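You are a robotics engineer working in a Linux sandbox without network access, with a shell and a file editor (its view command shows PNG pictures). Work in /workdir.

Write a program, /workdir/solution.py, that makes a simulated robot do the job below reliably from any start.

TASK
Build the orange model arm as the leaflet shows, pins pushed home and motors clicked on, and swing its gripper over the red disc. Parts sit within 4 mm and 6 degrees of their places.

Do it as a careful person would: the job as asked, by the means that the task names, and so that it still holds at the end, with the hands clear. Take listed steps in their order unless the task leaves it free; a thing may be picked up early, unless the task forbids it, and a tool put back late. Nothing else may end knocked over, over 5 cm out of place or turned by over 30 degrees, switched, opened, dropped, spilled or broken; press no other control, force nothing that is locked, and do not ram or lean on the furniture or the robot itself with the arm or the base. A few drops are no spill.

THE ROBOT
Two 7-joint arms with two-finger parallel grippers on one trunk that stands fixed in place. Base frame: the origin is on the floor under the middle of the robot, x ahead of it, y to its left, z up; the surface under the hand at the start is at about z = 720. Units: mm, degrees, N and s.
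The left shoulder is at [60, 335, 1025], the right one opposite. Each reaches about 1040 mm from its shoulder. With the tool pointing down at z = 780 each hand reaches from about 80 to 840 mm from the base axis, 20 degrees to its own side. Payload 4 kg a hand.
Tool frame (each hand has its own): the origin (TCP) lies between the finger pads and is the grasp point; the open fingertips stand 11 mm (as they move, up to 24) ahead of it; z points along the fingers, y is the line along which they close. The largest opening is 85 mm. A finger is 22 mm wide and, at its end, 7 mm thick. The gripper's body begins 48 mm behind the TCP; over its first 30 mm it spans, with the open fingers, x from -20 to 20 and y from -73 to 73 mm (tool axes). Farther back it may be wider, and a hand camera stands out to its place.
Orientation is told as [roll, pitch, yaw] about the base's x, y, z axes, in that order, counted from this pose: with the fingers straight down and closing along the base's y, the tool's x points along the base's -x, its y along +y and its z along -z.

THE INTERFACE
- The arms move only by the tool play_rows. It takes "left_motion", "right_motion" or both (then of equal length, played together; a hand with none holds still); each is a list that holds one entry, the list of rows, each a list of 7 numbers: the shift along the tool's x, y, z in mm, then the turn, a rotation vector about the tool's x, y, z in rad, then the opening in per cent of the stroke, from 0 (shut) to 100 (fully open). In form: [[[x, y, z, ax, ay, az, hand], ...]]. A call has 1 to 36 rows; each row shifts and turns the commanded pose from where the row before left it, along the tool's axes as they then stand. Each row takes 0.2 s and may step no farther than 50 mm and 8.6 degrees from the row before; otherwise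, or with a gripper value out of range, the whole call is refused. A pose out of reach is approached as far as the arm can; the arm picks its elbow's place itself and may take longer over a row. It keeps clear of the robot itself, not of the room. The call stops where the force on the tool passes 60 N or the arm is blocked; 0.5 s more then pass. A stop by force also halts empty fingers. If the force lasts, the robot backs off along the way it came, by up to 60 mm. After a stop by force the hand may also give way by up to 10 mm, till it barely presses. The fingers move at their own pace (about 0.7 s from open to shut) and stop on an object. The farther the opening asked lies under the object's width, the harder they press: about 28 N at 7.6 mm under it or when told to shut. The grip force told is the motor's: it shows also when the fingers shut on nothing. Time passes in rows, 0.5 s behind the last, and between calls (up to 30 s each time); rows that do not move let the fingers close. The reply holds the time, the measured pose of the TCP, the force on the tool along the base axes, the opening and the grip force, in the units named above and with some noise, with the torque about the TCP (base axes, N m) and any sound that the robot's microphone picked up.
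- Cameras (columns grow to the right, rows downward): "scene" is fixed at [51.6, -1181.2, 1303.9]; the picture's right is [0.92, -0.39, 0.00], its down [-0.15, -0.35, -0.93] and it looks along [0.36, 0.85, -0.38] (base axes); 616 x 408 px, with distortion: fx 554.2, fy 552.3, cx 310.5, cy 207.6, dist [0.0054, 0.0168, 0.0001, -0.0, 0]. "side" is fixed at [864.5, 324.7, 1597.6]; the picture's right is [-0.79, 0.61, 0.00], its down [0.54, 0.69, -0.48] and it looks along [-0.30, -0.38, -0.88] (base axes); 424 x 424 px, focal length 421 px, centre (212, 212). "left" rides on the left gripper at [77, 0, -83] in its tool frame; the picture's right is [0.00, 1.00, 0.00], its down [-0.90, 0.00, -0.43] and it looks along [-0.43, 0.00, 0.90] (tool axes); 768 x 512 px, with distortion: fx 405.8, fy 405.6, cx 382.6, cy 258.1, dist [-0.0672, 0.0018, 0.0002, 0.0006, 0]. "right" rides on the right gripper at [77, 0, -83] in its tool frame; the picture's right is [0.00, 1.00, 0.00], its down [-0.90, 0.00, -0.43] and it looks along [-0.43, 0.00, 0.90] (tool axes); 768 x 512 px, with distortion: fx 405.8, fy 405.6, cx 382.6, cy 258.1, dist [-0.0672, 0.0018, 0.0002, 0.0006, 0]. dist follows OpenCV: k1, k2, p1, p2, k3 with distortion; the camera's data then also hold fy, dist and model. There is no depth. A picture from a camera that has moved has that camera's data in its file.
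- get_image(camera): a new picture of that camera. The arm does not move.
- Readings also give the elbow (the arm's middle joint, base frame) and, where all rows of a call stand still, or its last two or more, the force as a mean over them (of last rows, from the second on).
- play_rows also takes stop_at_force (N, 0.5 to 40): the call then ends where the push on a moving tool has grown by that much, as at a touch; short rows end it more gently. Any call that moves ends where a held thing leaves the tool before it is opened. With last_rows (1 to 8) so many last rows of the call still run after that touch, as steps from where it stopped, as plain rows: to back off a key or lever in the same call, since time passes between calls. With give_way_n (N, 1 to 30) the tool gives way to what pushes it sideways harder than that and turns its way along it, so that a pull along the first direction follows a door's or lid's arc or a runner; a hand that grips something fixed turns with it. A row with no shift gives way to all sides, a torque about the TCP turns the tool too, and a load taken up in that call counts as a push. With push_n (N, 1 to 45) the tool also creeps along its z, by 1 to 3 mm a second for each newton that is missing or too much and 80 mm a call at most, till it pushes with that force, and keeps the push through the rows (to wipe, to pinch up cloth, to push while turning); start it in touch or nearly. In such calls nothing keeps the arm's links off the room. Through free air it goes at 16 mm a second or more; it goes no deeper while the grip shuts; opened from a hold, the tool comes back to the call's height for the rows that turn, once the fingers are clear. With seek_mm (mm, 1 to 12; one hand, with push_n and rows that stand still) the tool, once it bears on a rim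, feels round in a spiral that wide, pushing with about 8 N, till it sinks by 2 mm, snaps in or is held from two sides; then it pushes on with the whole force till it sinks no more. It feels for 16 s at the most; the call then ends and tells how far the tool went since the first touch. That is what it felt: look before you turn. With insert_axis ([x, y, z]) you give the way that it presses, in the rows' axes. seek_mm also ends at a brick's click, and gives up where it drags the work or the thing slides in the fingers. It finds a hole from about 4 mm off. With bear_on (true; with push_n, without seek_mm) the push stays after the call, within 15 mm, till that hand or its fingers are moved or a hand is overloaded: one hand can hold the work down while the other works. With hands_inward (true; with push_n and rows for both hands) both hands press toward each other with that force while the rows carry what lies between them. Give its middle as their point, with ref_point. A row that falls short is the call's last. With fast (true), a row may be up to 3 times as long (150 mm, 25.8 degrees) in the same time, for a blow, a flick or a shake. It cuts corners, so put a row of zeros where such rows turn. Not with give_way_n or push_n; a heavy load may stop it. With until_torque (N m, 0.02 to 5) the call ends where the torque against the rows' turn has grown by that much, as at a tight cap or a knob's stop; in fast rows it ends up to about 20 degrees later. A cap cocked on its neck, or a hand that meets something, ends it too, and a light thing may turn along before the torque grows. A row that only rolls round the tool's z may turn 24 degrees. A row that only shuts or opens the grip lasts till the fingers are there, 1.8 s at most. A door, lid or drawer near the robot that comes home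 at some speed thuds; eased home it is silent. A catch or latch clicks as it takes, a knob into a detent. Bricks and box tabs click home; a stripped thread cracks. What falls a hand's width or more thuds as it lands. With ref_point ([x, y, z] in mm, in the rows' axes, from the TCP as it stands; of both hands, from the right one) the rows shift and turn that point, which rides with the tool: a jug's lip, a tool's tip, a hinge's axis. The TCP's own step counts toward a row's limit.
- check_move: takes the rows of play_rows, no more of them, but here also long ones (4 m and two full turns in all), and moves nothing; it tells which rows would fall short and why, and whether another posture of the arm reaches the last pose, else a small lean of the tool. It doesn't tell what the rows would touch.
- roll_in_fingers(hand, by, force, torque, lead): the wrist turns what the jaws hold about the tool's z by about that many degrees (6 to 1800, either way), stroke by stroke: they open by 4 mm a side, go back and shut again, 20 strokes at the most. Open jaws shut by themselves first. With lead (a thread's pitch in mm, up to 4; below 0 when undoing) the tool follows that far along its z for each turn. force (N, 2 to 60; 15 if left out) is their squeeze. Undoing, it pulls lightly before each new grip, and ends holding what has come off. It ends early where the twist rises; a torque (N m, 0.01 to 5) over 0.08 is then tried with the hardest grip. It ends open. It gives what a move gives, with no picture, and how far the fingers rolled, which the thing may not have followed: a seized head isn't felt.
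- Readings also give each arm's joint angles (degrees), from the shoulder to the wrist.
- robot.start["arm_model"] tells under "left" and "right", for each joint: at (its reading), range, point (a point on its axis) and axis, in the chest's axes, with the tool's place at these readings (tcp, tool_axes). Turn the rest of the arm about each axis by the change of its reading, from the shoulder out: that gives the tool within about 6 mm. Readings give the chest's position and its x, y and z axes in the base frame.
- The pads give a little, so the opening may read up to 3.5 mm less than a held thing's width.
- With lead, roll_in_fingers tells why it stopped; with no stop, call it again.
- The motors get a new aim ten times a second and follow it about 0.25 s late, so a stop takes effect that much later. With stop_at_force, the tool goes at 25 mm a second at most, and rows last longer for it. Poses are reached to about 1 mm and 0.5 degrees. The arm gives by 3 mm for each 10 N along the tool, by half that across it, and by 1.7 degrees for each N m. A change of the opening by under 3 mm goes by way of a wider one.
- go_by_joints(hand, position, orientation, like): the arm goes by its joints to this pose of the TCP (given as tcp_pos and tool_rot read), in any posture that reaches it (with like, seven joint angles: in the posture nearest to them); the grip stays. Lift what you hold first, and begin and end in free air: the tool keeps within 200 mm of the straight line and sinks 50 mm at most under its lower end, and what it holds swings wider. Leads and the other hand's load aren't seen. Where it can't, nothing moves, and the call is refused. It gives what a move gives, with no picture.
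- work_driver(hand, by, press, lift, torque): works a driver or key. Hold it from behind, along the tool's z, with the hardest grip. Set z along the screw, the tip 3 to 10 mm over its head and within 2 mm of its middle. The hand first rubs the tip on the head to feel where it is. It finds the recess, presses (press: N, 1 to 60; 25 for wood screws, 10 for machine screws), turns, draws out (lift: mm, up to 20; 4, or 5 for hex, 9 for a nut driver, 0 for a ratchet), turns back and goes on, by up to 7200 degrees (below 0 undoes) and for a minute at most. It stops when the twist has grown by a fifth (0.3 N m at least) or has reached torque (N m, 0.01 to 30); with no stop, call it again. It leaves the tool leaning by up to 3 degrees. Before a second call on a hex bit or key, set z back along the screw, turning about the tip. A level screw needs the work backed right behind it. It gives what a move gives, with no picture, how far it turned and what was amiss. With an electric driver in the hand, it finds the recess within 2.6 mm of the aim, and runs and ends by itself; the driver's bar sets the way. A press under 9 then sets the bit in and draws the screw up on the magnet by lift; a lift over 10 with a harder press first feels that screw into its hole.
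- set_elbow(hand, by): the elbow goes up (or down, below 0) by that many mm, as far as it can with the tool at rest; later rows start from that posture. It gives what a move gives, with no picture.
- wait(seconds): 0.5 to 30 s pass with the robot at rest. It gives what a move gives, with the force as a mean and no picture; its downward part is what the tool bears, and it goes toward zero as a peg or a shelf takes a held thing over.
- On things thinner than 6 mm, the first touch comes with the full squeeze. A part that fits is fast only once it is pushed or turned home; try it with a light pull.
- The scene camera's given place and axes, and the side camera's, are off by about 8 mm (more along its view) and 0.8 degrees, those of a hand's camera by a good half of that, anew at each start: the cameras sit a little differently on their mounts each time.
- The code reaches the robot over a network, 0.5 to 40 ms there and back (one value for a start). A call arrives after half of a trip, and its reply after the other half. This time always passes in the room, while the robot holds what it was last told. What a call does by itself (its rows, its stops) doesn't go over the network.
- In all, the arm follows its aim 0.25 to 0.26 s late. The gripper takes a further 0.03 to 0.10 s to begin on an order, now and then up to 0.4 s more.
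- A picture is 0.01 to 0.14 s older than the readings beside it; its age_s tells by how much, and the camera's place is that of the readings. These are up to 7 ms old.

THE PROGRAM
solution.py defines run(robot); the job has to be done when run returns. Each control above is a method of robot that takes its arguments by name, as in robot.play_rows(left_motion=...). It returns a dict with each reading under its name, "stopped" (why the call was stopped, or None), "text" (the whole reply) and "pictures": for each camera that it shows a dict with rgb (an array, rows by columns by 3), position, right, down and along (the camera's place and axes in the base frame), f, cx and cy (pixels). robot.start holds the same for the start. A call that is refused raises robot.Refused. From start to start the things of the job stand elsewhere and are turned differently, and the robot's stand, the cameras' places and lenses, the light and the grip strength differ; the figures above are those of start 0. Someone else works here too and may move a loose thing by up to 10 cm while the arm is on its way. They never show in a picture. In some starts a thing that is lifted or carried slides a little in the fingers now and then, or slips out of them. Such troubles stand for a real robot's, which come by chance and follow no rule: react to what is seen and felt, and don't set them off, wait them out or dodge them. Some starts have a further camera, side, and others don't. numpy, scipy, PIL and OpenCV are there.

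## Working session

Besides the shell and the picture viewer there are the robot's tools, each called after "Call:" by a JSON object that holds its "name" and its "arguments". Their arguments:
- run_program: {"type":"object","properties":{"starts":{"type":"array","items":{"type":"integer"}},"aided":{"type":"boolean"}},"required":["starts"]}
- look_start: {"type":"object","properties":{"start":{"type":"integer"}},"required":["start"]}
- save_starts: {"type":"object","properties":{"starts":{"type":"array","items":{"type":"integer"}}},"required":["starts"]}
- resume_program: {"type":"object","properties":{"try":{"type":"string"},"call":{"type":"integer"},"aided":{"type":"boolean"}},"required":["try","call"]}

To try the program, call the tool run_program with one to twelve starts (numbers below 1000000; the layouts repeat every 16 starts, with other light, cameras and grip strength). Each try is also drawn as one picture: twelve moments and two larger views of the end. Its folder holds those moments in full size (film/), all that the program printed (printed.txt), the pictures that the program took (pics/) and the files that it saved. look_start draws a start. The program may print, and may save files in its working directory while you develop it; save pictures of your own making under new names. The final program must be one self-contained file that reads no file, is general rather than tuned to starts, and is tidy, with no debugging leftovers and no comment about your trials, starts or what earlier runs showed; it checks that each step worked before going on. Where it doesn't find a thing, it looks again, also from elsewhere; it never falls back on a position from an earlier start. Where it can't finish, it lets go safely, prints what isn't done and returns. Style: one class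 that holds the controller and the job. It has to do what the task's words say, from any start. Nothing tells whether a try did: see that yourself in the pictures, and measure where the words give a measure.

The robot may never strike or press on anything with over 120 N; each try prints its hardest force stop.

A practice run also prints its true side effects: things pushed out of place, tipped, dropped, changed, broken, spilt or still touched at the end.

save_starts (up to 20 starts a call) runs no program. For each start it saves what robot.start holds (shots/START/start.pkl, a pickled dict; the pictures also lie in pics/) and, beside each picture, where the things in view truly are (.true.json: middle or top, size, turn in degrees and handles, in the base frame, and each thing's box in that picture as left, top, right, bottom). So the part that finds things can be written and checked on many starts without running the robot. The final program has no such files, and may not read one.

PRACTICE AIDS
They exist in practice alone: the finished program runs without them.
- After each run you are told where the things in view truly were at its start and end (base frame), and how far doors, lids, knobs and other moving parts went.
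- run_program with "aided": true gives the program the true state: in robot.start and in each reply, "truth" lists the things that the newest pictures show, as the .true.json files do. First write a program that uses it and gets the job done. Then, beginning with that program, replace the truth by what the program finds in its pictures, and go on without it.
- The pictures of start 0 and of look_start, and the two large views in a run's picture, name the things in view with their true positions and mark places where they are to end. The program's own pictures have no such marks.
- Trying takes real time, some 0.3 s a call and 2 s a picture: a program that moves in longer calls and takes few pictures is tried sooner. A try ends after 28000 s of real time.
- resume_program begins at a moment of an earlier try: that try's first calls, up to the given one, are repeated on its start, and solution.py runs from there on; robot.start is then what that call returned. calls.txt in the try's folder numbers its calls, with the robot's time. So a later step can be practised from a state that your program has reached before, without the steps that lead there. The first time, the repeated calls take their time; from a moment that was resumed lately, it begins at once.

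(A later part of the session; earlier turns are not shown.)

```bash
cd /workdir; cat src/a_*.py src/b_*.py src/e_*.py
```

```text
import contextlib
import functools
import itertools
from types import SimpleNamespace

import cv2
import numpy as np
from scipy.spatial import ConvexHull, cKDTree
from scipy.spatial.transform import Rotation

X, Y, Z = np.eye(3)


# ---------------------------------------------------------------- rigid poses (4 x 4, mm)

def unit(v):
    v = np.asarray(v, float)
    return v / np.maximum(np.linalg.norm(v, axis=-1, keepdims=True), 1e-12)


def pose(place=(0, 0, 0), axes=None):
    T = np.eye(4)
    T[:3, 3] = place
    if axes is not None:
        T[:3, :3] = axes
    return T


def shift(x=0.0, y=0.0, z=0.0):
    return pose((x, y, z))


def turn(axis, degrees):
    return pose(axes=Rotation.from_rotvec(unit(axis) * np.radians(degrees)).as_matrix())


def inverse(T):
    return np.linalg.inv(T)


def apply(T, points):
    return np.asarray(points, float) @ T[:3, :3].T + T[:3, 3]


def from_step(step):
    """The pose of a shift (mm) and a rotation vector (rad)."""
    return pose(step[:3], Rotation.from_rotvec(step[3:6]).as_matrix())


def to_step(T):
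    return np.r_[T[:3, 3], Rotation.from_matrix(T[:3, :3]).as_rotvec()]


def apart(A, B):
    """Distance (mm) and angle (degrees) between two poses."""
    step = to_step(inverse(A) @ B)
    return np.linalg.norm(step[:3]), np.degrees(np.linalg.norm(step[3:]))


def angle(a, b):
    return np.degrees(np.arccos(np.clip(np.sum(unit(a) * unit(b), -1), -1, 1)))


def aligned(a, b):
    """The least rotation that takes direction a to direction b."""
    axis = np.cross(a, b)
    if np.linalg.norm(axis) < 1e-9:
        axis = np.cross(a, X if abs(unit(a)[0]) < 0.9 else Y)
    return turn(axis, angle(a, b))


def heading(v):
    return np.degrees(np.arctan2(v[1], v[0]))


# ---------------------------------------------------------------- shapes made of convex solids

def extent(points):
    middle = (points.min(0) + points.max(0)) / 2
    return dict(points=points, middle=middle, reach=points.max(0) - middle,
                radius=np.linalg.norm(points - middle, axis=1).max())


def solid(points, paint, creased=True):
    """A convex solid: its face planes and its edges with the normals on either side."""
    points = np.asarray(points, float)
    hull = ConvexHull(points)
    normals = hull.equations[:, :3]
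    face, corner = np.nonzero(hull.neighbors > np.arange(len(normals))[:, None])
    other = hull.neighbors[face, corner]
    bend = np.sum(normals[face] * normals[other], 1)
    keep = (bend < 0.99999) & (creased | (bend > 0.5))
    face, corner, other, bend = face[keep], corner[keep], other[keep], bend[keep]
    ends = [points[hull.simplices[face, (corner + k) % 3]] for k in (1, 2)]
    crease = np.select([bend < 0.5, bend < 0.75], [1.0, 0.25]) * creased
    planes = hull.equations[np.unique(hull.equations.round(4), axis=0, return_index=True)[1]]
    return SimpleNamespace(planes=planes, faces=points[hull.simplices], paint=paint, crease=crease,
                           edges=np.stack(ends + [normals[face], normals[other]], 1), **extent(points[hull.vertices]))


def block(xs, ys, zs, paint, bevel=0.0):
    corners = np.array(list(itertools.product(xs, ys, zs)), float)
    if bevel:
        out = np.sign(corners - corners.mean(0))
        ball = unit([v for v in itertools.product((0, 1), repeat=3) if any(v)])
        corners = (corners[:, None] + bevel * out[:, None] * (ball - 1)).reshape(-1, 3)
    return solid(corners, paint)


def circle(radius, z=0.0, at=(0, 0)):
    a = np.linspace(0, 2 * np.pi, 32 if radius > 13 else 20 if radius > 4.5 else 12, endpoint=False)
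    radius = radius * 2 / (1 + np.cos(a[1] / 2))
    return np.c_[at[0] + radius * np.cos(a), at[1] + radius * np.sin(a), np.full(len(a), float(z))]


def drum(radius, zs, paint, top=0.0, foot=0.0, at=(0, 0)):
    """An upright cylinder whose upper and lower rims may be rounded."""
    rim = circle(radius)
    rings = []
    for z, bevel, way in ((zs[0], foot, 1), (zs[1], top, -1)):
        for a in np.radians([0, 45, 90] if bevel else [0]):
            rings.append(rim * (1 - bevel * (1 - np.cos(a)) / radius) + (*at, z + way * bevel * (1 - np.sin(a))))
    return solid(np.vstack(rings), paint)


def slab(profile, ys, paint):
    """A profile in x and z, drawn out along y."""
    return solid([(x, y, z) for x, z in profile for y in ys], paint)


def arched(xs, zs, top, foot=0.0):
    """A rectangular profile with rounded upper and lower corners."""
    return [(x - sx * r * (1 - np.cos(a)), z - sz * r * (1 - np.sin(a)))
            for x, sx in zip(xs, (-1, 1)) for z, sz, r in zip(zs, (-1, 1), (foot, top))
            for a in np.linspace(0, np.pi / 2, 5 if r else 1)]


def mark(loop, normal):
    """A closed line on a face: the rim of a hole, a screw head, a change of colour."""
    loop = np.asarray(loop, float)
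    normals = np.tile(normal, (len(loop), 1))
    return np.stack([loop, np.roll(loop, -1, 0), normals, normals], 1)


def window(xs, ys, z, way=1):
    return mark([(xs[0], ys[0], z), (xs[1], ys[0], z), (xs[1], ys[1], z), (xs[0], ys[1], z)], way * Z)


def bore(radius, x, z, half_width):
    """Both rims of a hole along y."""
    return np.vstack([mark(circle(radius, y, (x, z))[:, [0, 2, 1]], np.sign(y) * Y)
                      for y in (-half_width, half_width)])


def shape(solids, marks=()):
    edges = [s.edges for s in solids] + list(marks)
    owner = np.concatenate([np.full(len(e), k if k < len(solids) else -1) for k, e in enumerate(edges)])
    crease = np.concatenate([s.crease for s in solids] + [np.ones(len(m)) for m in marks])
    return SimpleNamespace(solids=solids, edges=np.vstack(edges), owner=owner, crease=crease,
                           **extent(np.vstack([s.points for s in solids])))


def hidden(form, points, eye, owner=None, margin=-0.1):
    """Which points the shape, grown by the margin, hides from the eye."""
    covered = np.zeros(len(points), bool)
    lengths = np.linalg.norm(eye - points, axis=1)
    rays = (points - eye) / lengths[:, None]

    def passes(body):
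        offset = body.middle - eye
        along = rays @ offset
        nearest = np.minimum(np.maximum(along, 0), lengths)
        return offset @ offset - nearest * (2 * along - nearest) < (body.radius + 2 * abs(margin)) ** 2

    for k, s in enumerate(form.solids if passes(form).any() else ()):
        near = ~covered & passes(s)
        if owner is not None:
            near &= owner != k
        if near.any():
            slope = s.planes[:, :3] @ rays[near].T + 1e-9
            t = (margin - s.planes @ np.r_[eye, 1])[:, None] / slope
            enter = np.maximum(np.where(slope < 0, t, 0).max(0), 0)
            covered[near] = enter < np.minimum(np.where(slope > 0, t, np.inf).min(0), lengths[near])
    return covered


def outline(form, eye, spacing):
    """Evenly spaced points on the edges of a shape that are seen from the eye."""
    a, b, n1, n2 = form.edges.transpose(1, 0, 2)
    sight = eye - (a + b) / 2
    front1, front2 = np.sum(n1 * sight, 1) > 0, np.sum(n2 * sight, 1) > 0
    rim = front1 != front2
    sight = unit(sight)
    grazing = np.clip(np.minimum(np.sum(n1 * sight, 1), np.sum(n2 * sight, 1)) * 5 - 0.5, 0, 1)
    weight = np.where(rim, 1.0, form.crease * grazing)
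    seen = np.nonzero(weight > 0)[0]
    lengths = np.linalg.norm(np.cross(b[seen] - a[seen], sight[seen]), axis=1) + 1e-9
    ends = np.cumsum(lengths)
    stations = np.arange(spacing / 2, ends[-1], spacing)
    k = np.searchsorted(ends, stations)
    edge = seen[k]
    points = b[edge] + ((ends[k] - stations) / lengths[k])[:, None] * (a[edge] - b[edge])
    shown = ~hidden(form, points, eye, form.owner[edge])
    edge = edge[shown]
    return SimpleNamespace(points=points[shown], along=unit(b[edge] - a[edge]), outward=n1[edge] + n2[edge],
                           rim=rim[edge], weight=weight[edge], owner=form.owner[edge])


def skin(form, spacing):
    """Points spread over the surface of a shape, with the paint at each."""
    spots, paints = [], []
    for s in form.solids:
        points = [s.points]
        for corners in s.faces:
            sides = np.linalg.norm(np.roll(corners, 1, 0) - np.roll(corners, 2, 0), axis=1)
            apex, left, right = np.roll(corners, -sides.argmin(), 0)
            base = np.linspace(left, right, int(1.5 * sides.min() / spacing) + 2)
            points.append(np.linspace(apex, base, int(1.5 * sides.max() / spacing) + 2).reshape(-1, 3))
        points = np.vstack(points)
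        spots.append(points[np.unique(np.round(points / spacing) @ (1, 1e3, 1e6), return_index=True)[1]])
        paints += [s.paint] * len(spots[-1])
    return np.vstack(spots), np.array(paints)


def gap(form, T, points, limit):
    """The least distance, up to the limit, from a shape at pose T to any of the points."""
    def around(body, columns):
        near = abs(columns - body.middle[:, None]) < body.reach[:, None] + max(limit, 0)
        return columns[:, near[0] & near[1] & near[2]]

    columns = around(form, T[:3, :3].T @ points.T - (T[:3, 3] @ T[:3, :3])[:, None])
    for s in form.solids if columns.size else ():
        near = around(s, columns)
        if near.size:
            limit = min(limit, (s.planes[:, :3] @ near + s.planes[:, 3:]).max(0).min())
    return limit


def least_gap(form, T, clouds, limit):
    """The same, to several clouds of points."""
    beyond = abs(apply(inverse(T), [cloud.middle for cloud in clouds] or np.zeros((0, 3))) - form.middle) - form.reach
    for cloud, away in zip(clouds, np.linalg.norm(np.maximum(beyond, 0), axis=1)):
        if away < cloud.radius + limit:
            limit = gap(form, T, cloud.points, limit)
    return limit


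def placed(body, T):
    """The points on a body at pose T, with a ball around them."""
    return SimpleNamespace(points=apply(T, body.cloud), middle=apply(T, body.form.middle), radius=body.form.radius)


# ---------------------------------------------------------------- the robot's arms

DOWN = np.diag([-1.0, 1.0, -1.0])
SIDE = {"left": 1, "right": -1}
CAMERA = pose((77, 0, -83), np.array([Y, unit((-0.903, 0, -0.43)), unit((-0.43, 0, 0.903))]).T)
SWIVELS = np.radians(np.arange(-30, 101, 10))
USUAL = 5


def from_angles(place, angles):
    return pose(place, Rotation.from_euler("xyz", angles, degrees=True).as_matrix() @ DOWN)


def to_angles(T):
    return Rotation.from_matrix(T[:3, :3] @ DOWN).as_euler("xyz", degrees=True)


def measure_arm(start, hand):
    """Shoulder, link lengths and joint ranges of an arm."""
    model = start["arm_model"][hand]
    point = np.array(model["point"])
    return SimpleNamespace(side=SIDE[hand], limits=np.array(model["range"]),
                           shoulder=np.array(start["chest position"]) + point[1] @ np.array(start["chest axes"]),
                           upper=np.linalg.norm(point[3] - point[1]), fore=np.linalg.norm(point[5] - point[3]),
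                           hand=np.linalg.norm(model["tcp"] - point[5]))


def postures(arm, poses):
    """For each tool pose and each swivel of the elbow: joint angles, elbow, and degrees left to the nearest limit."""
    poses = np.reshape(poses, (-1, 1, 4, 4))
    mirror = np.array([1, arm.side, 1])
    tool_x, tool_z = poses[..., :3, 0] * mirror, poses[..., :3, 2] * mirror
    wrist = (poses[..., :3, 3] - arm.shoulder) * mirror - arm.hand * tool_z
    span = np.linalg.norm(wrist, axis=-1, keepdims=True)
    ahead = wrist / span
    out = unit(np.cross(Z, ahead))
    along = np.minimum((span ** 2 + arm.upper ** 2 - arm.fore ** 2) / (2 * span), arm.upper - 1e-3)
    elbow = along * ahead + np.sqrt(np.maximum(arm.upper ** 2 - along ** 2, 0)) * (
        np.cos(SWIVELS)[:, None] * np.cross(ahead, out) + np.sin(SWIVELS)[:, None] * out)
    link, across, angles = Z, Y, []
    for following in (unit(elbow), unit(wrist - elbow), tool_z):
        hinge = unit(np.cross(link, following))
        angles.append(np.arctan2(np.sum(np.cross(across, hinge) * link, -1), np.sum(across * hinge, -1)))
        angles.append(np.arccos(np.clip(np.sum(link * following, -1), -1, 1)))
        link, across = following, hinge
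    hinge = np.cross(tool_x, tool_z)
    angles.append(np.arctan2(np.sum(np.cross(across, hinge) * link, -1), np.sum(across * hinge, -1)))
    joints = np.degrees(np.stack(angles, -1)) * (-1, 1, 1, 1, 1, 1, 1)
    room = np.minimum(joints - arm.limits[:, 0], arm.limits[:, 1] - joints).min(-1)
    room = np.minimum(room, (arm.upper + arm.fore - 6 - span[..., 0]) / 2)
    room = np.minimum(room, np.minimum(joints[..., 5], joints[..., 1] + 8) - 6)
    return SimpleNamespace(joints=joints, elbow=elbow * mirror + arm.shoulder, room=room)


def between(A, B, count, long_way=False):
    """Poses from A (left out) to B: the tool's axis tips the short way while the tool rolls about it."""
    tip = to_step(aligned(A[:3, 2], B[:3, 2]))
    roll = to_step(inverse(from_step(tip) @ pose(axes=A[:3, :3])) @ pose(axes=B[:3, :3]))[5]
    roll -= 2 * np.pi * np.sign(roll) * long_way
    parts = np.arange(1, count + 1)[:, None] / count
    poses = np.tile(np.eye(4), (count, 1, 1))
    poses[:, :3, :3] = (Rotation.from_rotvec(parts * tip[3:]).as_matrix() @ A[:3, :3]
                        @ Rotation.from_rotvec(parts * roll * Z).as_matrix())
    poses[:, :3, 3] = A[:3, 3] + parts * (B[:3, 3] - A[:3, 3])
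    return poses


# ---------------------------------------------------------------- the kit: how each part rests and is held

PAINTS = dict(orange=0, red=1, blue=2, navy=2, black=3, steel=4, white=4)
SINGLE = np.eye(4)[None]
ROUND = np.array([turn(Z, a) for a in range(0, 360, 15)])


def halves(axis):
    return np.array([np.eye(4), turn(axis, 180)])


def hold(T, width, cost=0.0, spares=(20, 13, 7), square=None):
    """A tool pose in a part's axes: the width there, how poor a hold it is, and how much wider to open for it.

    square: what the pose becomes when a part that is taken with leaning fingers turns square to them.
    """
    return SimpleNamespace(pose=T, width=width, cost=cost, spares=spares, square=T if square is None else square)


def leaning(grips):
    """The grips with the fingers leant to either side, which reaches a little farther."""
    return [hold(grip.pose @ shift(z=12) @ turn(X, lean) @ shift(z=-15), grip.width + 3, grip.cost, (17, 12),
                 grip.pose @ shift(z=-7)) for grip in grips for lean in (-16, 16)]


def list_grips(form, cloud, pinches, is_round):
    """Every way to hold a part."""
    grips = []
    for spot, closing, width, bites, cost in pinches:
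        for roll, degrees in itertools.product((0,) if is_round else (0, 180), range(0, 360, 15)):
            facing = pose(spot) @ aligned(Y, closing) @ turn(Y, degrees) @ turn(Z, roll)
            for bite in bites:
                T = facing @ shift(z=bite - fingertip(width))
                if gap(hand_shape(round(width + 4)), T, cloud, 2) > 1.2:
                    grips.append(hold(T, width, cost + (max(bites) - bite) / 6))
    return grips


def part(form, paint, twins=SINGLE, downs=(-Z,), pinches=(), spacing=2.5):
    """A thing with its main paint and the turns that leave it unchanged.

    downs: the sides on which it can lie, the usual one first.
    pinches: spot, closing axis, width, how far the fingertips may reach past the spot, and how poor a hold that is.
    """
    cloud, paints = skin(form, spacing)
    return SimpleNamespace(form=form, paint=PAINTS[paint], twins=twins, is_round=twins is ROUND, cloud=cloud,
                           paints=np.array([PAINTS[p] for p in paints]), drawn=set(),
                           templates=[np.zeros((len(SIGHTS), *size), kind) for size, kind in (
                               ((40, 3), np.float32), ((40, 3), np.float32), ((12, 3), np.float32), ((12,), np.int32))],
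                           rests=[shift(z=(form.points @ down).max()) @ aligned(down, -Z) for down in unit(downs)],
                           grips=list_grips(form, cloud, pinches, twins is ROUND))


def make_kit():
    slant = (0.96, 0, 0.28)
    motor = [((0, 0, 19), Y, 24, (6, 10, 14), 0), ((0, 0, 11), Y, 24, (6, 9), 1)]
    pin = part(pin_shape(), "black", ROUND, [(0.975, 0, 0.22), X, -Z],
               [((0, 0, -7), Y, 22, (4, 7), 0), ((0, 0, -10.5), Y, 22, (4.5, 7.5), 0), ((0, 0, 23), Y, 8, (3,), 2)])
    return {
        "plate": part(plate_shape(), "navy", spacing=4),
        "stand": part(stand_shape(), "steel"),
        "leaflet": part(leaflet_shape(), "white", spacing=10),
        "forearm": part(forearm_shape(), "orange", SINGLE, [-Z, Y, -Y, (0.05, 0.54, 0.84), (0.05, -0.54, 0.84)], [
            ((0, 0, 20), Y, 32, (8, 14), 0), ((35, 0, 16), Y, 24.4, (6, 10), 0.7), ((80, 0, 16), Y, 24.4, (6, 10), 2),
            ((80, 0, 16), Z, 19.6, (6, 12), 3), ((-40, 0, 9), Y, 28.6, (5,), 3)]),
        "lower arm": part(lower_arm_shape(), "orange", halves(Y), [-Y, Y, (0.97, 0, 0.23), -Z], [
            ((-7, 0, 30), X, 32.4, (6, 9), 0.5), ((-6, 0, 26), Y, 27.6, (8, 14), 0), ((-7, 0, 52), Y, 13, (8, 12), 1),
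            ((-7, 0, 52), X, 20.4, (4, 10), 1.5), ((0, 0, 0), slant, 31.1, (4, 9), 0),
            ((-3, 0, 10), slant, 31.1, (4, 9), 0), ((0, 0, 0), Y, 27.6, (6, 11), 0)]),
        "turret": part(turret_shape(), "orange", SINGLE,
                       [-Z, (0, 0.93, 0.37), (0, -0.93, 0.37), (0.98, 0, 0.22), (-0.7, 0, 0.72), Z], [
            ((4, 0, 42), Y, 32, (7, 13), 0), ((4, 0, 42), X, 38, (7, 13), 0.3), ((0, 0, 14), Y, 58, (5, 9), 1),
            ((0, 0, 14), (1, 1, 0), 58, (5, 9), 1), ((0, 0, 14), (1, -1, 0), 58, (5, 9), 1)]),
        "disc": part(disc_shape(), "red", ROUND, [-Z, Z, X], [((0, 0, 12.5), Y, 58, (5, 8), 0)]),
        "blue motor": part(motor_shape("blue"), "blue", ROUND, [-Z, X, Z], motor),
        "pedestal": part(pedestal_shape(), "black", ROUND, [-Z, X, (0.71, 0, 0.7)],
                         [((0, 0, 13), Y, 58, (5, 9), 0), ((0, 0, 35), Y, 16, (5, 9), 1.5)]),
        "conduit": part(conduit_shape(), "black", halves(Z), [-Z, (0, -0.99, 0.12)], [
            ((0, 0, 40.6), Y, 10.8, (7, 13), 0), ((39, 0, 7), Y, 17.6, (4,), 2.5), ((0, 0, 40.6), Z, 10.8, (2.5,), 3)]),
        "shoulder pin": pin,
        "elbow pin": pin,
        "black motor": part(motor_shape("black"), "black", ROUND, [-Z, X, Z], motor),
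        "gripper": part(gripper_shape(), "white", halves(Z), [-Z, (0, -1, -0.1), (-1, 0, -0.1), Z], [
            ((0, 0, 72), X, 28, (4, 6.5), 0), ((0, 0, 72), Y, 26, (4, 6.5), 0), ((0, 0, 76), X, 28, (4, 6.5), 0.7),
            ((0, 0, 76), Y, 26, (4, 6.5), 0.7), ((0, 0, 42), X, 20, (5, 9), 1), ((0, 0, 42), Y, 18, (5, 9), 1)]),
        "cradle": part(cradle_shape(), "steel", ROUND, [-Z, Z, X], [((0, 0, 11), Y, 45.6, (4, 7), 0)]),
        "post": part(post_shape(), "steel", ROUND, [-Z, (0.99, 0, 0.14)], [
            ((0, 0, 45), Y, 18, (6, 12), 0), ((0, 0, 30), Y, 18, (6, 10), 0.5), ((0, 0, 8), Y, 30, (4, 9), 2)])}


def step(name, parent, seat, depth, way=-Z, force=6, clicks=False, proud=0.0):
    """A step of the leaflet: the part's seat on its parent, how deep it goes and which way (in its own axes)."""
    return SimpleNamespace(name=name, parent=parent, seat=seat, depth=depth, way=way, force=force, clicks=clicks, proud=proud)


STEPS = [step("pedestal", "plate", shift(z=10), 20),
         step("post", "plate", shift(145, 0, 10), 14),
         step("turret", "pedestal", shift(z=23.8), 22.5),
         step("cradle", "post", shift(z=60), 9),
         step("black motor", "turret", shift(-33, 0, 24), 6, clicks=True),
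         step("disc", "cradle", shift(z=13.1), 6.6),
         step("lower arm", "turret", shift(-3, 0, 93.6), 26),
         step("shoulder pin", "turret", shift(4, -16, 43) @ turn(X, -90), 24.4, Z, force=4, proud=7),
         step("forearm", "lower arm", shift(-7, 0, 37.6), 26),
         step("blue motor", "forearm", shift(z=36), 8.5, clicks=True),
         step("elbow pin", "forearm", shift(0, -15.9, 13.3) @ turn(X, -90), 24.4, Z, force=4, proud=7),
         step("conduit", "forearm", shift(79, 0, 25.6), 7.4, force=3),
         step("gripper", "forearm", shift(155.6, 0, -37), 63, force=3)]
STEP = {each.name: each for each in STEPS}
RACK = [shift(x, 98, 15.8) @ turn(X, -65) for x in (15, 85)]
```

```bash
cd /workdir; cat src/g_*.py src/i_*.py
```

```text
# ---------------------------------------------------------------- the job

OTHER = {"left": "right", "right": "left"}
OPEN = 85.0
HOVER = 70.0
ASIDE = -25.0
FIXTURES = ("plate", "stand", "leaflet")
SWINGING = ("turret", "lower arm", "forearm")
SEEN, FOUND, SURE = 0.4, 0.5, 0.65  # how well the pictures bear out a pose
BENCH = np.array([(-340, -240), (500, 300)])  # corners of this workplace in the plate's axes

# How sure a pose is before a fit: mm along and degrees about three axes.
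RESTING = (15, 15, 0.03, 0.03, 0.03, 12)
LEANING = (8, 8, 8, 10, 10, 10)
GRIPPED = (3, 0.3, 3, 1, 6, 1)
SEATED = (1, 1, 0.5, 1, 1, 3)
SWUNG = (3, 3, 1, 1.5, 1.5, 3)


class Stuck(Exception):
    """The job cannot go on."""


def cheapest(costs, judge, bound=np.inf):
    """The best option below the bound, where judge(k) makes option k with a cost of at least costs[k], or None."""
    best = None
    for k in np.argsort(costs):
        if costs[k] >= bound:
            break
        option = judge(k)
        if option and option.cost < bound:
            best, bound = option, option.cost
    return best


def grid(xs, ys, zs):
    return np.stack(np.meshgrid(xs, ys, zs), -1).reshape(-1, 3).astype(float)


def backed(T, distance):
    """A tool pose drawn back along the fingers."""
    return T @ shift(z=-distance)


class Builder:
    """Finds the parts of the model arm, puts them together as the leaflet shows, and swings the arm over the disc."""

    def __init__(self, robot):
        self.robot, self.reading = robot, robot.start
        self.kit = make_kit()
        self.arms = {hand: measure_arm(robot.start, hand) for hand in SIDE}
        self.aim = {hand: self.tool(hand) for hand in SIDE}
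        self.opening = dict.fromkeys(SIDE, OPEN)
        self.mounts = {hand: inverse(self.aim[hand]) @ told_pose(robot.start["pictures"][hand]) for hand in SIDE}
        self.table = 720.0
        self.unknown_height = 265.0
        self.places = {}
        self.held = {}
        self.missing = {}
        self.built = []
        self.unfastened = set()
        self.recent = []
        self.shunned = []
        self.misses = dict.fromkeys(STEP, 0)
        self.clicks = 0

    # ------------------------------------------------------------ moving

    def tool(self, hand):
        return from_angles(self.reading[hand + "_tcp_pos"], self.reading[hand + "_tool_rot"])

    def width(self, hand):
        return float(np.clip(self.reading[hand + "_grip_width"], 0, OPEN))

    def holder(self, name):
        return next((hand for hand, load in self.held.items() if load.name == name), None)

    def rows(self, hand, poses):
        chain = [self.aim[hand], *poses]
        return {hand + "_motion": [[[*map(float, to_step(inverse(a) @ b)), 100 * self.opening[hand] / OPEN]
                                    for a, b in zip(chain, poses)]]}

    def play(self, hand, poses, **options):
        """Runs the tool through the poses. False if it was stopped, fell short or lost its load."""
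        for first in range(0, len(poses), 36):
            self.reading = self.robot.play_rows(**self.rows(hand, poses[first:first + 36]), **options)
            self.clicks += sum("heard" in line and ("snap" in line or "click" in line)
                               for line in self.reading["text"].splitlines())
            through = not self.reading["stopped"] and "out of reach" not in self.reading["text"]
            self.aim[hand] = poses[first:first + 36][-1] if through and "push_n" not in options else self.tool(hand)
            if hand in self.held and not through and self.width(hand) < self.held[hand].width - 5:
                self.reading = self.robot.wait(seconds=0.7)
            for each in [each for each in self.held if self.width(each) < 2.5]:
                name = self.held.pop(each).name
                print(f"The {name} slipped out of the fingers.")
                self.missing[name], through = shift(*self.tool(each)[:2, 3], self.table) @ self.kit[name].rests[0], False
            if not through:
                return False
        return True

    @staticmethod
    def line(A, B, pace=40.0, long_way=False):
        distance, degrees = apart(A, B)
        count = max(distance / pace, (360 - degrees if long_way else degrees) / 7, 1)
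        while True:
            poses = between(A, B, int(np.ceil(count)), long_way)
            if max(apart(a, b)[1] for a, b in zip([A, *poses], poses)) < 8.3:
                return list(poses)
            count *= 1.15

    def move(self, hand, T, pace=20.0, **options):
        return self.play(hand, self.line(self.aim[hand], T, pace), **options)

    def set_fingers(self, hand, opening):
        if abs(opening - self.opening[hand]) > 0.5:
            self.opening[hand] = float(opening)
            self.play(hand, [self.aim[hand]] * 2)

    def creep(self, hand, T, way, stages):
        """Comes up to T along a way, correcting at each stage what friction in the joints has left over."""
        for count, back in enumerate((*stages, 0, 0, 0)):
            now = self.tool(hand)
            error = T[:3, 3] - now[:3, 3]
            if count > len(stages) and np.linalg.norm(np.cross(error, way)) < 0.45 and abs(error @ way) < 1:
                break
            self.aim[hand] = now
            if not self.move(hand, shift(*(-way * back)) @ T, 10, stop_at_force=6):
                return False
        return True

    def strain(self, hand, poses):
        """What it costs the arm to hold each pose: tilt, joints near their limits, reaching across. inf: out of reach."""
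        arm, poses = self.arms[hand], np.asarray(poses)
        flat = poses.reshape(-1, 4, 4)
        cost = np.full(len(flat), np.inf)
        wrist = flat[:, :3, 3] - arm.hand * flat[:, :3, 2]
        tilt, across = angle(flat[:, :3, 2], -Z), -arm.side * wrist[:, 1]
        near = (np.linalg.norm(wrist - arm.shoulder, axis=1) < arm.upper + arm.fore) & (tilt < 125) & (across < 260)
        if near.any():
            bent = postures(arm, flat[near])
            room = (bent.room - abs(np.degrees(SWIVELS) - 25) / 15).max(1)
            room = np.minimum(room, arm.limits[6, 1] - abs(bent.joints[:, USUAL, 6]))
            cost[near] = np.where(room > 3, (tilt[near] / 35) ** 2 + ramp(room, 15, 3) * 3
                                  + ramp(across[near], -150, 260) * 1.5, np.inf)
        return cost.reshape(poses.shape[:-2])

    def scenery(self, *but):
        """Shape and pose of every known thing."""
        poses = {**self.places, **{load.name: self.tool(hand) @ inverse(load.pose) for hand, load in self.held.items()}}
        return [(self.kit[name].form, T) for name, T in poses.items() if name not in but]

    def obstacles(self, *but):
        """Points on every thing, a missing one where it was last, and fences where the neighbours' work begins."""
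        clouds = [placed(self.kit[name], T) for name, T in {**self.places, **self.missing}.items() if name not in but]
        for xs in ((-420, -440), (500, 520, 560, 600)) if "plate" in self.places else ():
            fence = apply(self.places["plate"], grid(xs, np.arange(-100, 400, 15), np.arange(10, 101, 15)))
            clouds.append(SimpleNamespace(**extent(fence)))
        return clouds

    def height(self, form, T):
        return (form.points @ T[2, :3]).min() + T[2, 3] - self.table - self.unknown_height

    def bodies(self, hand, T):
        """The hand, and its load if it has one, each with its pose when the tool is at T."""
        loads = [self.held[hand]] if hand in self.held else []
        return [(hand_body(2 * round(self.width(hand) / 2)), T)] + [(self.kit[load.name], T @ inverse(load.pose))
                                                                    for load in loads]

    def clearance(self, hand, T, clouds, limit):
        """How far the hand and its load would stay from the clouds and the table."""
        for body, P in self.bodies(hand, T):
            limit = least_gap(body.form, P, clouds, min(limit, self.height(body.form, P)))
        return limit

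    def leg_maker(self, hand, start, goal, margin):
        """A function that gives the poses from A to B if the arm reaches them and keeps the margin, or else None."""
        arm, other = self.arms[hand], OTHER[hand]
        clouds = self.obstacles() + [placed(body, T) for body, T in self.bodies(other, self.tool(other))]
        ends = [(T, min(8, self.clearance(hand, T, clouds, 10) - 1.5)) for T in (start, goal)]
        least = min(1, postures(arm, start).room.max() - 1)

        def clear(T):
            need = min(margin, *(room + margin / 50 * (np.linalg.norm((T - end)[:2, 3]) + apart(T, end)[1])
                                 for end, room in ends))
            return self.clearance(hand, T, clouds, need + 1) > need

        def leg(A, B):
            for long_way in (False, True):
                poses = self.line(A, B, 16 + margin, long_way)
                bent = postures(arm, [A] + poses)
                if bent.room.max(1).min() >= least and abs(np.diff(bent.joints[:, USUAL, 6])).max() < 200:
                    return poses if all(clear(T) for first in (2, 0, 1, 3) for T in poses[::-1][first::4]) else None

        return leg

    def routes(self, hand, start, goal, detours):
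        """Ways from start to goal that keep clear of things: straight; up, across and down; or by random detours."""
        def joined(corners):
            legs = []
            for A, B in zip(corners, corners[1:]):
                legs.append(leg(A, B) if max(apart(A, B)) > 0.01 else [])
                if legs[-1] is None:
                    return []
            return [[T for poses in legs for T in poses + poses[-1:]]]

        leg = self.leg_maker(hand, start, goal, 22)
        yield from joined([start, goal])
        for lift in (0, 30, 60, 100, 150, 210):
            top = max(start[2, 3], goal[2, 3]) + lift
            yield from joined([start, *(shift(z=top - T[2, 3]) @ T for T in (start, goal)), goal])
        random, trees = np.random.default_rng(len(self.shunned)), ([[start]], [[goal]])
        for margin in (22, 14, 9, 9) if detours else ():
            leg = self.leg_maker(hand, start, goal, margin)
            for side in 50 * (0, 1):
                chain, far = trees[side][random.integers(len(trees[side]))], trees[1 - side]
                inward = unit((self.arms[hand].shoulder - chain[-1][:3, 3]) * (1, 1, 0))
                way = random.uniform(30, 130) * (0.4 * inward + 0.4 * Z + random.normal(0, 0.5, 3))
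                turned = between(chain[-1], far[0][0], 8, random.random() < 0.2)[random.integers(8)]
                T = pose(chain[-1][:3, 3] + way, (turned if random.random() < 0.4 else chain[-1])[:3, :3])
                if leg(chain[-1], T):
                    trees[side].append(chain + [T])
                    for rest in [far[0], far[-1], min(far, key=lambda each: sum(apart(each[-1], T)))][:len(far)]:
                        if leg(T, rest[-1]):
                            corners = (chain + [T] + rest[::-1])[::1 - 2 * side]
                            for k in range(len(corners) - 2, 0, -1):
                                if leg(corners[k - 1], corners[k + 1]):
                                    del corners[k]
                            yield from joined(corners)

    def reachable(self, hand, poses):
        try:
            reply = self.robot.check_move(**self.rows(hand, poses[:-2][::-(len(poses) // 34 + 1)][::-1] + poses[-2:]))
        except self.robot.Refused:
            return False
        return not reply.get(hand + " hand would fall short")

    def route(self, hand, goal, beyond=(), detours=False):
        """The first of the routes to the goal that the arm can follow, on to the poses beyond; or None."""
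        if apart(self.aim[hand], self.tool(hand))[0] > 3:
            self.aim[hand] = self.tool(hand)
        return next((poses for poses in itertools.islice(self.routes(hand, self.aim[hand], goal, detours), 8 if detours else 3)
                     if self.reachable(hand, poses + [goal, *beyond])), None)

    def home(self, hand):
        return from_angles((440, 520 * SIDE[hand], self.table + 390), (0, 0, 70 * SIDE[hand]))

    def flipped(self, hand):
        """Whether an arm's wrist or shoulder has flipped over, so that its joints end elsewhere than usual."""
        usual = postures(self.arms[hand], self.tool(hand)).joints[0]
        return abs(usual - self.reading[hand + "_joint angles"]).max(1).min() > 70

    def unwind(self, hand):
        """Brings a flipped arm back into its usual posture, high above the bench and as far aside as it gets."""
        start, goal = self.tool(hand), self.home(hand)
        for height, part, turned in itertools.product((390, 330), (1, 0.6, 0.3, 0), (*between(start, goal, 3)[::-1], start)):
            if not self.flipped(hand):
                return
            T = pose(start[:3, 3] + part * (goal[:3, 3] - start[:3, 3]), turned[:3, :3])
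            T[2, 3] = self.table + height + 70 * (1 - part)
            poses = self.route(hand, T)
            if poses is not None and self.play(hand, poses) and self.flipped(hand):
                with contextlib.suppress(self.robot.Refused):
                    self.reading = self.robot.go_by_joints(
                        hand=hand, position=goal[:3, 3].tolist(), orientation=to_angles(goal).tolist(),
                        like=postures(self.arms[hand], goal).joints[0, USUAL].tolist())
                    self.aim[hand] = self.tool(hand)

    def travel(self, hand, goal, *beyond):
        """Takes the hand through free air to the goal. False if it doesn't get there or loses its load."""
        loaded, poses = hand in self.held, self.route(hand, goal, beyond)
        if poses is None:
            self.unwind(hand)
            poses = self.route(hand, goal, beyond, detours=True)
        if poses is None:
            self.shunned.append((hand, goal))
            return False
        return self.play(hand, poses) and apart(self.tool(hand), goal)[0] < 8 and loaded == (hand in self.held)

    def park(self, hand):
        """Takes a hand out of the other's way."""
        if apart(self.tool(hand), self.home(hand))[0] > 30 and self.travel(hand, self.home(hand)):
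            self.unwind(hand)
        return apart(self.tool(hand), self.home(hand))[0] <= 30

    # ------------------------------------------------------------ planning

    def seat(self, step):
        """Where a part belongs. The arm is built swung aside, so that it stands clear of the disc."""
        if step.name == "turret" and step.name not in self.built:
            return pose(self.places[step.parent][:3, 3], self.places["plate"][:3, :3]) @ step.seat @ turn(Z, ASIDE)
        return self.places[step.parent] @ step.seat

    def berth(self, step):
        """Where the hand leaves a part: in its seat, or standing proud of it where the fingers need the room."""
        return self.seat(step) @ shift(*(-step.proud * step.way))

    def stance(self, grip, T, cost, clouds, own, path):
        """Checks a tool pose at a part: room for the shut hand along the path, and for the open one to come or go."""
        shut, room = hand_shape(round(grip.width)), 8.0
        if self.height(shut, T) < 2:
            return None
        for offset in path:
            room = least_gap(shut, shift(*offset) @ T, clouds, room)
            if room < 1.5:
                return None
        best = None
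        for spare, extra in zip(grip.spares, (0, 0.2, 0.5)):
            opening, free = min(OPEN, grip.width + spare), room
            for back in (0, 10, 22, 45, HOVER):
                if free >= 1.5:
                    free = least_gap(hand_shape(round(opening)), backed(T, back), clouds + [own], free)
            total = cost + extra + 3 * ramp(free, 8, 1.5)
            if free >= 1.5 and (best is None or total < best.cost):
                best = SimpleNamespace(grip=grip, pose=T, opening=opening, cost=total)
            if free == room:
                break
        return best

    def stances(self, hand, name, P, grips, path=(np.zeros(3),), clouds=None):
        """For a part at pose P: a floor for the cost of each grip, and a function that gives a grip's best stance."""
        thing = self.kit[name]
        clouds, own = self.obstacles(name) if clouds is None else clouds, placed(thing, P)
        poses = P @ thing.twins @ np.array([grip.pose for grip in grips])[:, None]
        costs = self.strain(hand, poses)

        def judge(g, k):
            T = poses[g, k]
            ends = [backed(T, HOVER), shift(*path[-1]) @ T]
            if any(each == hand and max(apart(end, bad)) < 25 for each, bad in self.shunned for end in ends):
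                return None
            stance = self.stance(grips[g], T, costs[g, k], clouds, own, path)
            if stance and self.strain(hand, ends).max() < np.inf:
                stance.twin = thing.twins[k]
                return stance

        return costs.min(1), functools.lru_cache(None)(lambda g: cheapest(costs[g], functools.partial(judge, g)))

    def way_in(self, step, P):
        """The shifts by which a part stands off its seat on its way in."""
        return [-back * (P[:3, :3] @ step.way) for back in (0, 8, 18, step.depth + 5, step.depth + 30)]

    @staticmethod
    def shortlist(grips, stances, count):
        """The best few stances, each costed with its grip."""
        floors, best = stances
        floors, found = floors + [grip.cost for grip in grips], []
        for g in np.argsort(floors):
            if np.isinf(floors[g]) or len(found) == count:
                break
            found += [SimpleNamespace(**{**vars(stance), "cost": stance.cost + grips[g].cost})
                      for stance in [best(g)] if stance]
        return found

    def meeting(self, name, giver, given, taken):
        """Where in the air two hands can both hold a part by these tool poses in its axes."""
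        apart_axis = aligned(unit(given[:3, 2] - taken[:3, 2]), -SIDE[giver] * Y)
        centred = shift(*-(given[:3, 3] + taken[:3, 3]) / 2)
        poses = np.array([pose(spot) @ turn(Z, yaw) @ turn(Y, pitch) @ apart_axis @ centred
                          for spot in grid((480, 600), (-80, 80), self.table + np.array((150, 300)))
                          for yaw in (-25, 0, 25) for pitch in range(0, 360, 15)])
        costs = (self.strain(giver, poses @ given) + self.strain(OTHER[giver], poses @ taken)
                 + (poses[:, 2, 3] - self.table) / 300)
        clouds, form = self.obstacles(name), hand_shape(50)

        def judge(k):
            P = poses[k]
            ends = {giver: P @ given, OTHER[giver]: P @ taken}
            bodies = [(self.kit[name].form, P)] + [(form, backed(T, back)) for T in ends.values() for back in (0, HOVER)]
            if (all(min(self.height(body, T), least_gap(body, T, clouds, 31)) > 30 for body, T in bodies)
                    and all(self.strain(hand, backed(T, HOVER)) < np.inf for hand, T in ends.items())):
                return SimpleNamespace(pose=P, cost=costs[k])

        return cheapest(costs, judge)

    def plan_passing(self, name, giver, picks, puts, bound):
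        """The best hand-over that leads from one of the picks to one of the other hand's puts."""
        thing = self.kit[name]
        triples = [(pick, put, twin @ put.grip.pose) for pick in picks for put in puts
                   for twin in thing.twins[::2 if thing.is_round else 1]]
        spreads = np.array([angle(pick.grip.pose[:3, 2], taken[:3, 2]) for pick, _, taken in triples])
        costs = np.array([pick.cost + put.cost for pick, put, _ in triples]) + np.where(
            spreads > 55, 3 + (spreads / 90) ** 2, np.inf)

        def judge(k):
            pick, put, taken = triples[k]
            given, opening, room = pick.grip.pose, min(OPEN, put.grip.width + 16), 8.0
            for giving, taking, backs in ((pick.grip.width, opening, ((0, 0), (0, 15), (0, 40))),
                                          (min(OPEN, pick.grip.width + 12), put.grip.width, ((0, 0), (15, 0), (40, 0)))):
                for giver_back, taker_back in backs:
                    room = gap(hand_shape(round(taking)), inverse(backed(given, giver_back)) @ backed(taken, taker_back),
                               hand_body(2 * round(giving / 2)).cloud, room)
                    if room < 3:
                        return None
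            meeting = self.meeting(name, giver, given, taken)
            return meeting and SimpleNamespace(
                hand=giver, pick=pick, taken=hold(taken, put.grip.width), opening=opening,
                meeting=meeting.pose, cost=costs[k] + 2 * ramp(room, 8, 3) + max(meeting.cost - 6, 0) / 4)

        return cheapest(costs, judge, bound)

    def plan(self, name, P, path, grips):
        """How to take a lying part so that it can be brought to pose P: by one hand, or by way of the other."""
        squared, best = [hold(grip.square, grip.width, grip.cost) for grip in grips], None
        picks = {hand: self.stances(hand, name, self.places[name], grips) for hand in SIDE}
        puts = {hand: self.stances(hand, name, P, squared, path) for hand in SIDE}
        for hand in SIDE:
            def judge(g):
                pick = picks[hand][1](g)
                put = pick and puts[hand][1](g)
                return put and SimpleNamespace(hand=hand, pick=pick, cost=grips[g].cost + pick.cost + put.cost)

            floors = picks[hand][0] + puts[hand][0] + [grip.cost for grip in grips]
            best = cheapest(floors, judge, best.cost if best else np.inf) or best
        for hand in SIDE if grips is self.kit[name].grips and (best is None or best.cost > 8) else ():
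            best = self.plan_passing(name, hand, self.shortlist(grips, picks[hand], 25),
                                     self.shortlist(grips, puts[OTHER[hand]], 25), best.cost - 2 if best else np.inf) or best
        return best

    def free_spots(self, name):
        """Poses on the bench, the best first, where a part would lie well clear of the edges and of everything else."""
        thing, plate = self.kit[name], self.places["plate"]
        others = cKDTree(np.vstack([cloud.points[::3, :2] for cloud in self.obstacles(name)]))
        spots = apply(plate, grid(np.arange(-280, 441, 30), np.arange(-190, 171, 30), [0]))
        spots = spots[(spots[:, 0] > 400) & (spots[:, 0] < 750)]
        beside_model = np.linalg.norm(spots - plate[:3, 3], axis=1)
        poses, costs = [], []
        for order, rest in enumerate(thing.rests):
            for yaw in range(0, 1 if thing.is_round and abs(rest[2, 2]) > 0.99 else 360, 45):
                T = turn(Z, yaw) @ shift(*-apply(rest, thing.form.middle)[:2]) @ rest
                points = spots[:, None] + apply(T, thing.cloud[::len(thing.cloud) // 60])
                flat = apply(inverse(plate), points)[..., :2]
                room = np.minimum(others.query(points[..., :2])[0],
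                                  np.minimum(flat - BENCH[0], BENCH[1] - flat).min(-1) - 25).min(1)
                cost = abs(beside_model - 220) / 8 - np.minimum(room, 65) + 15 * min(order, 2)
                for k in [k for k in np.argsort(cost) if room[k] > 15][:5]:
                    poses.append(pose(spots[k]) @ T)
                    costs.append(cost[k])
        return [poses[k] for k in np.argsort(costs)]

    def loose_near(self, form, poses, within, *but):
        """The loose parts, the nearest first, that lie so near to a shape at any of the poses."""
        gaps = {name: min(gap(form, P, placed(self.kit[name], T).points, within) for P in poses)
                for name, T in self.places.items() if name not in (*FIXTURES, *self.built, *but)}
        return sorted((name for name in gaps if gaps[name] < within), key=gaps.get)
```

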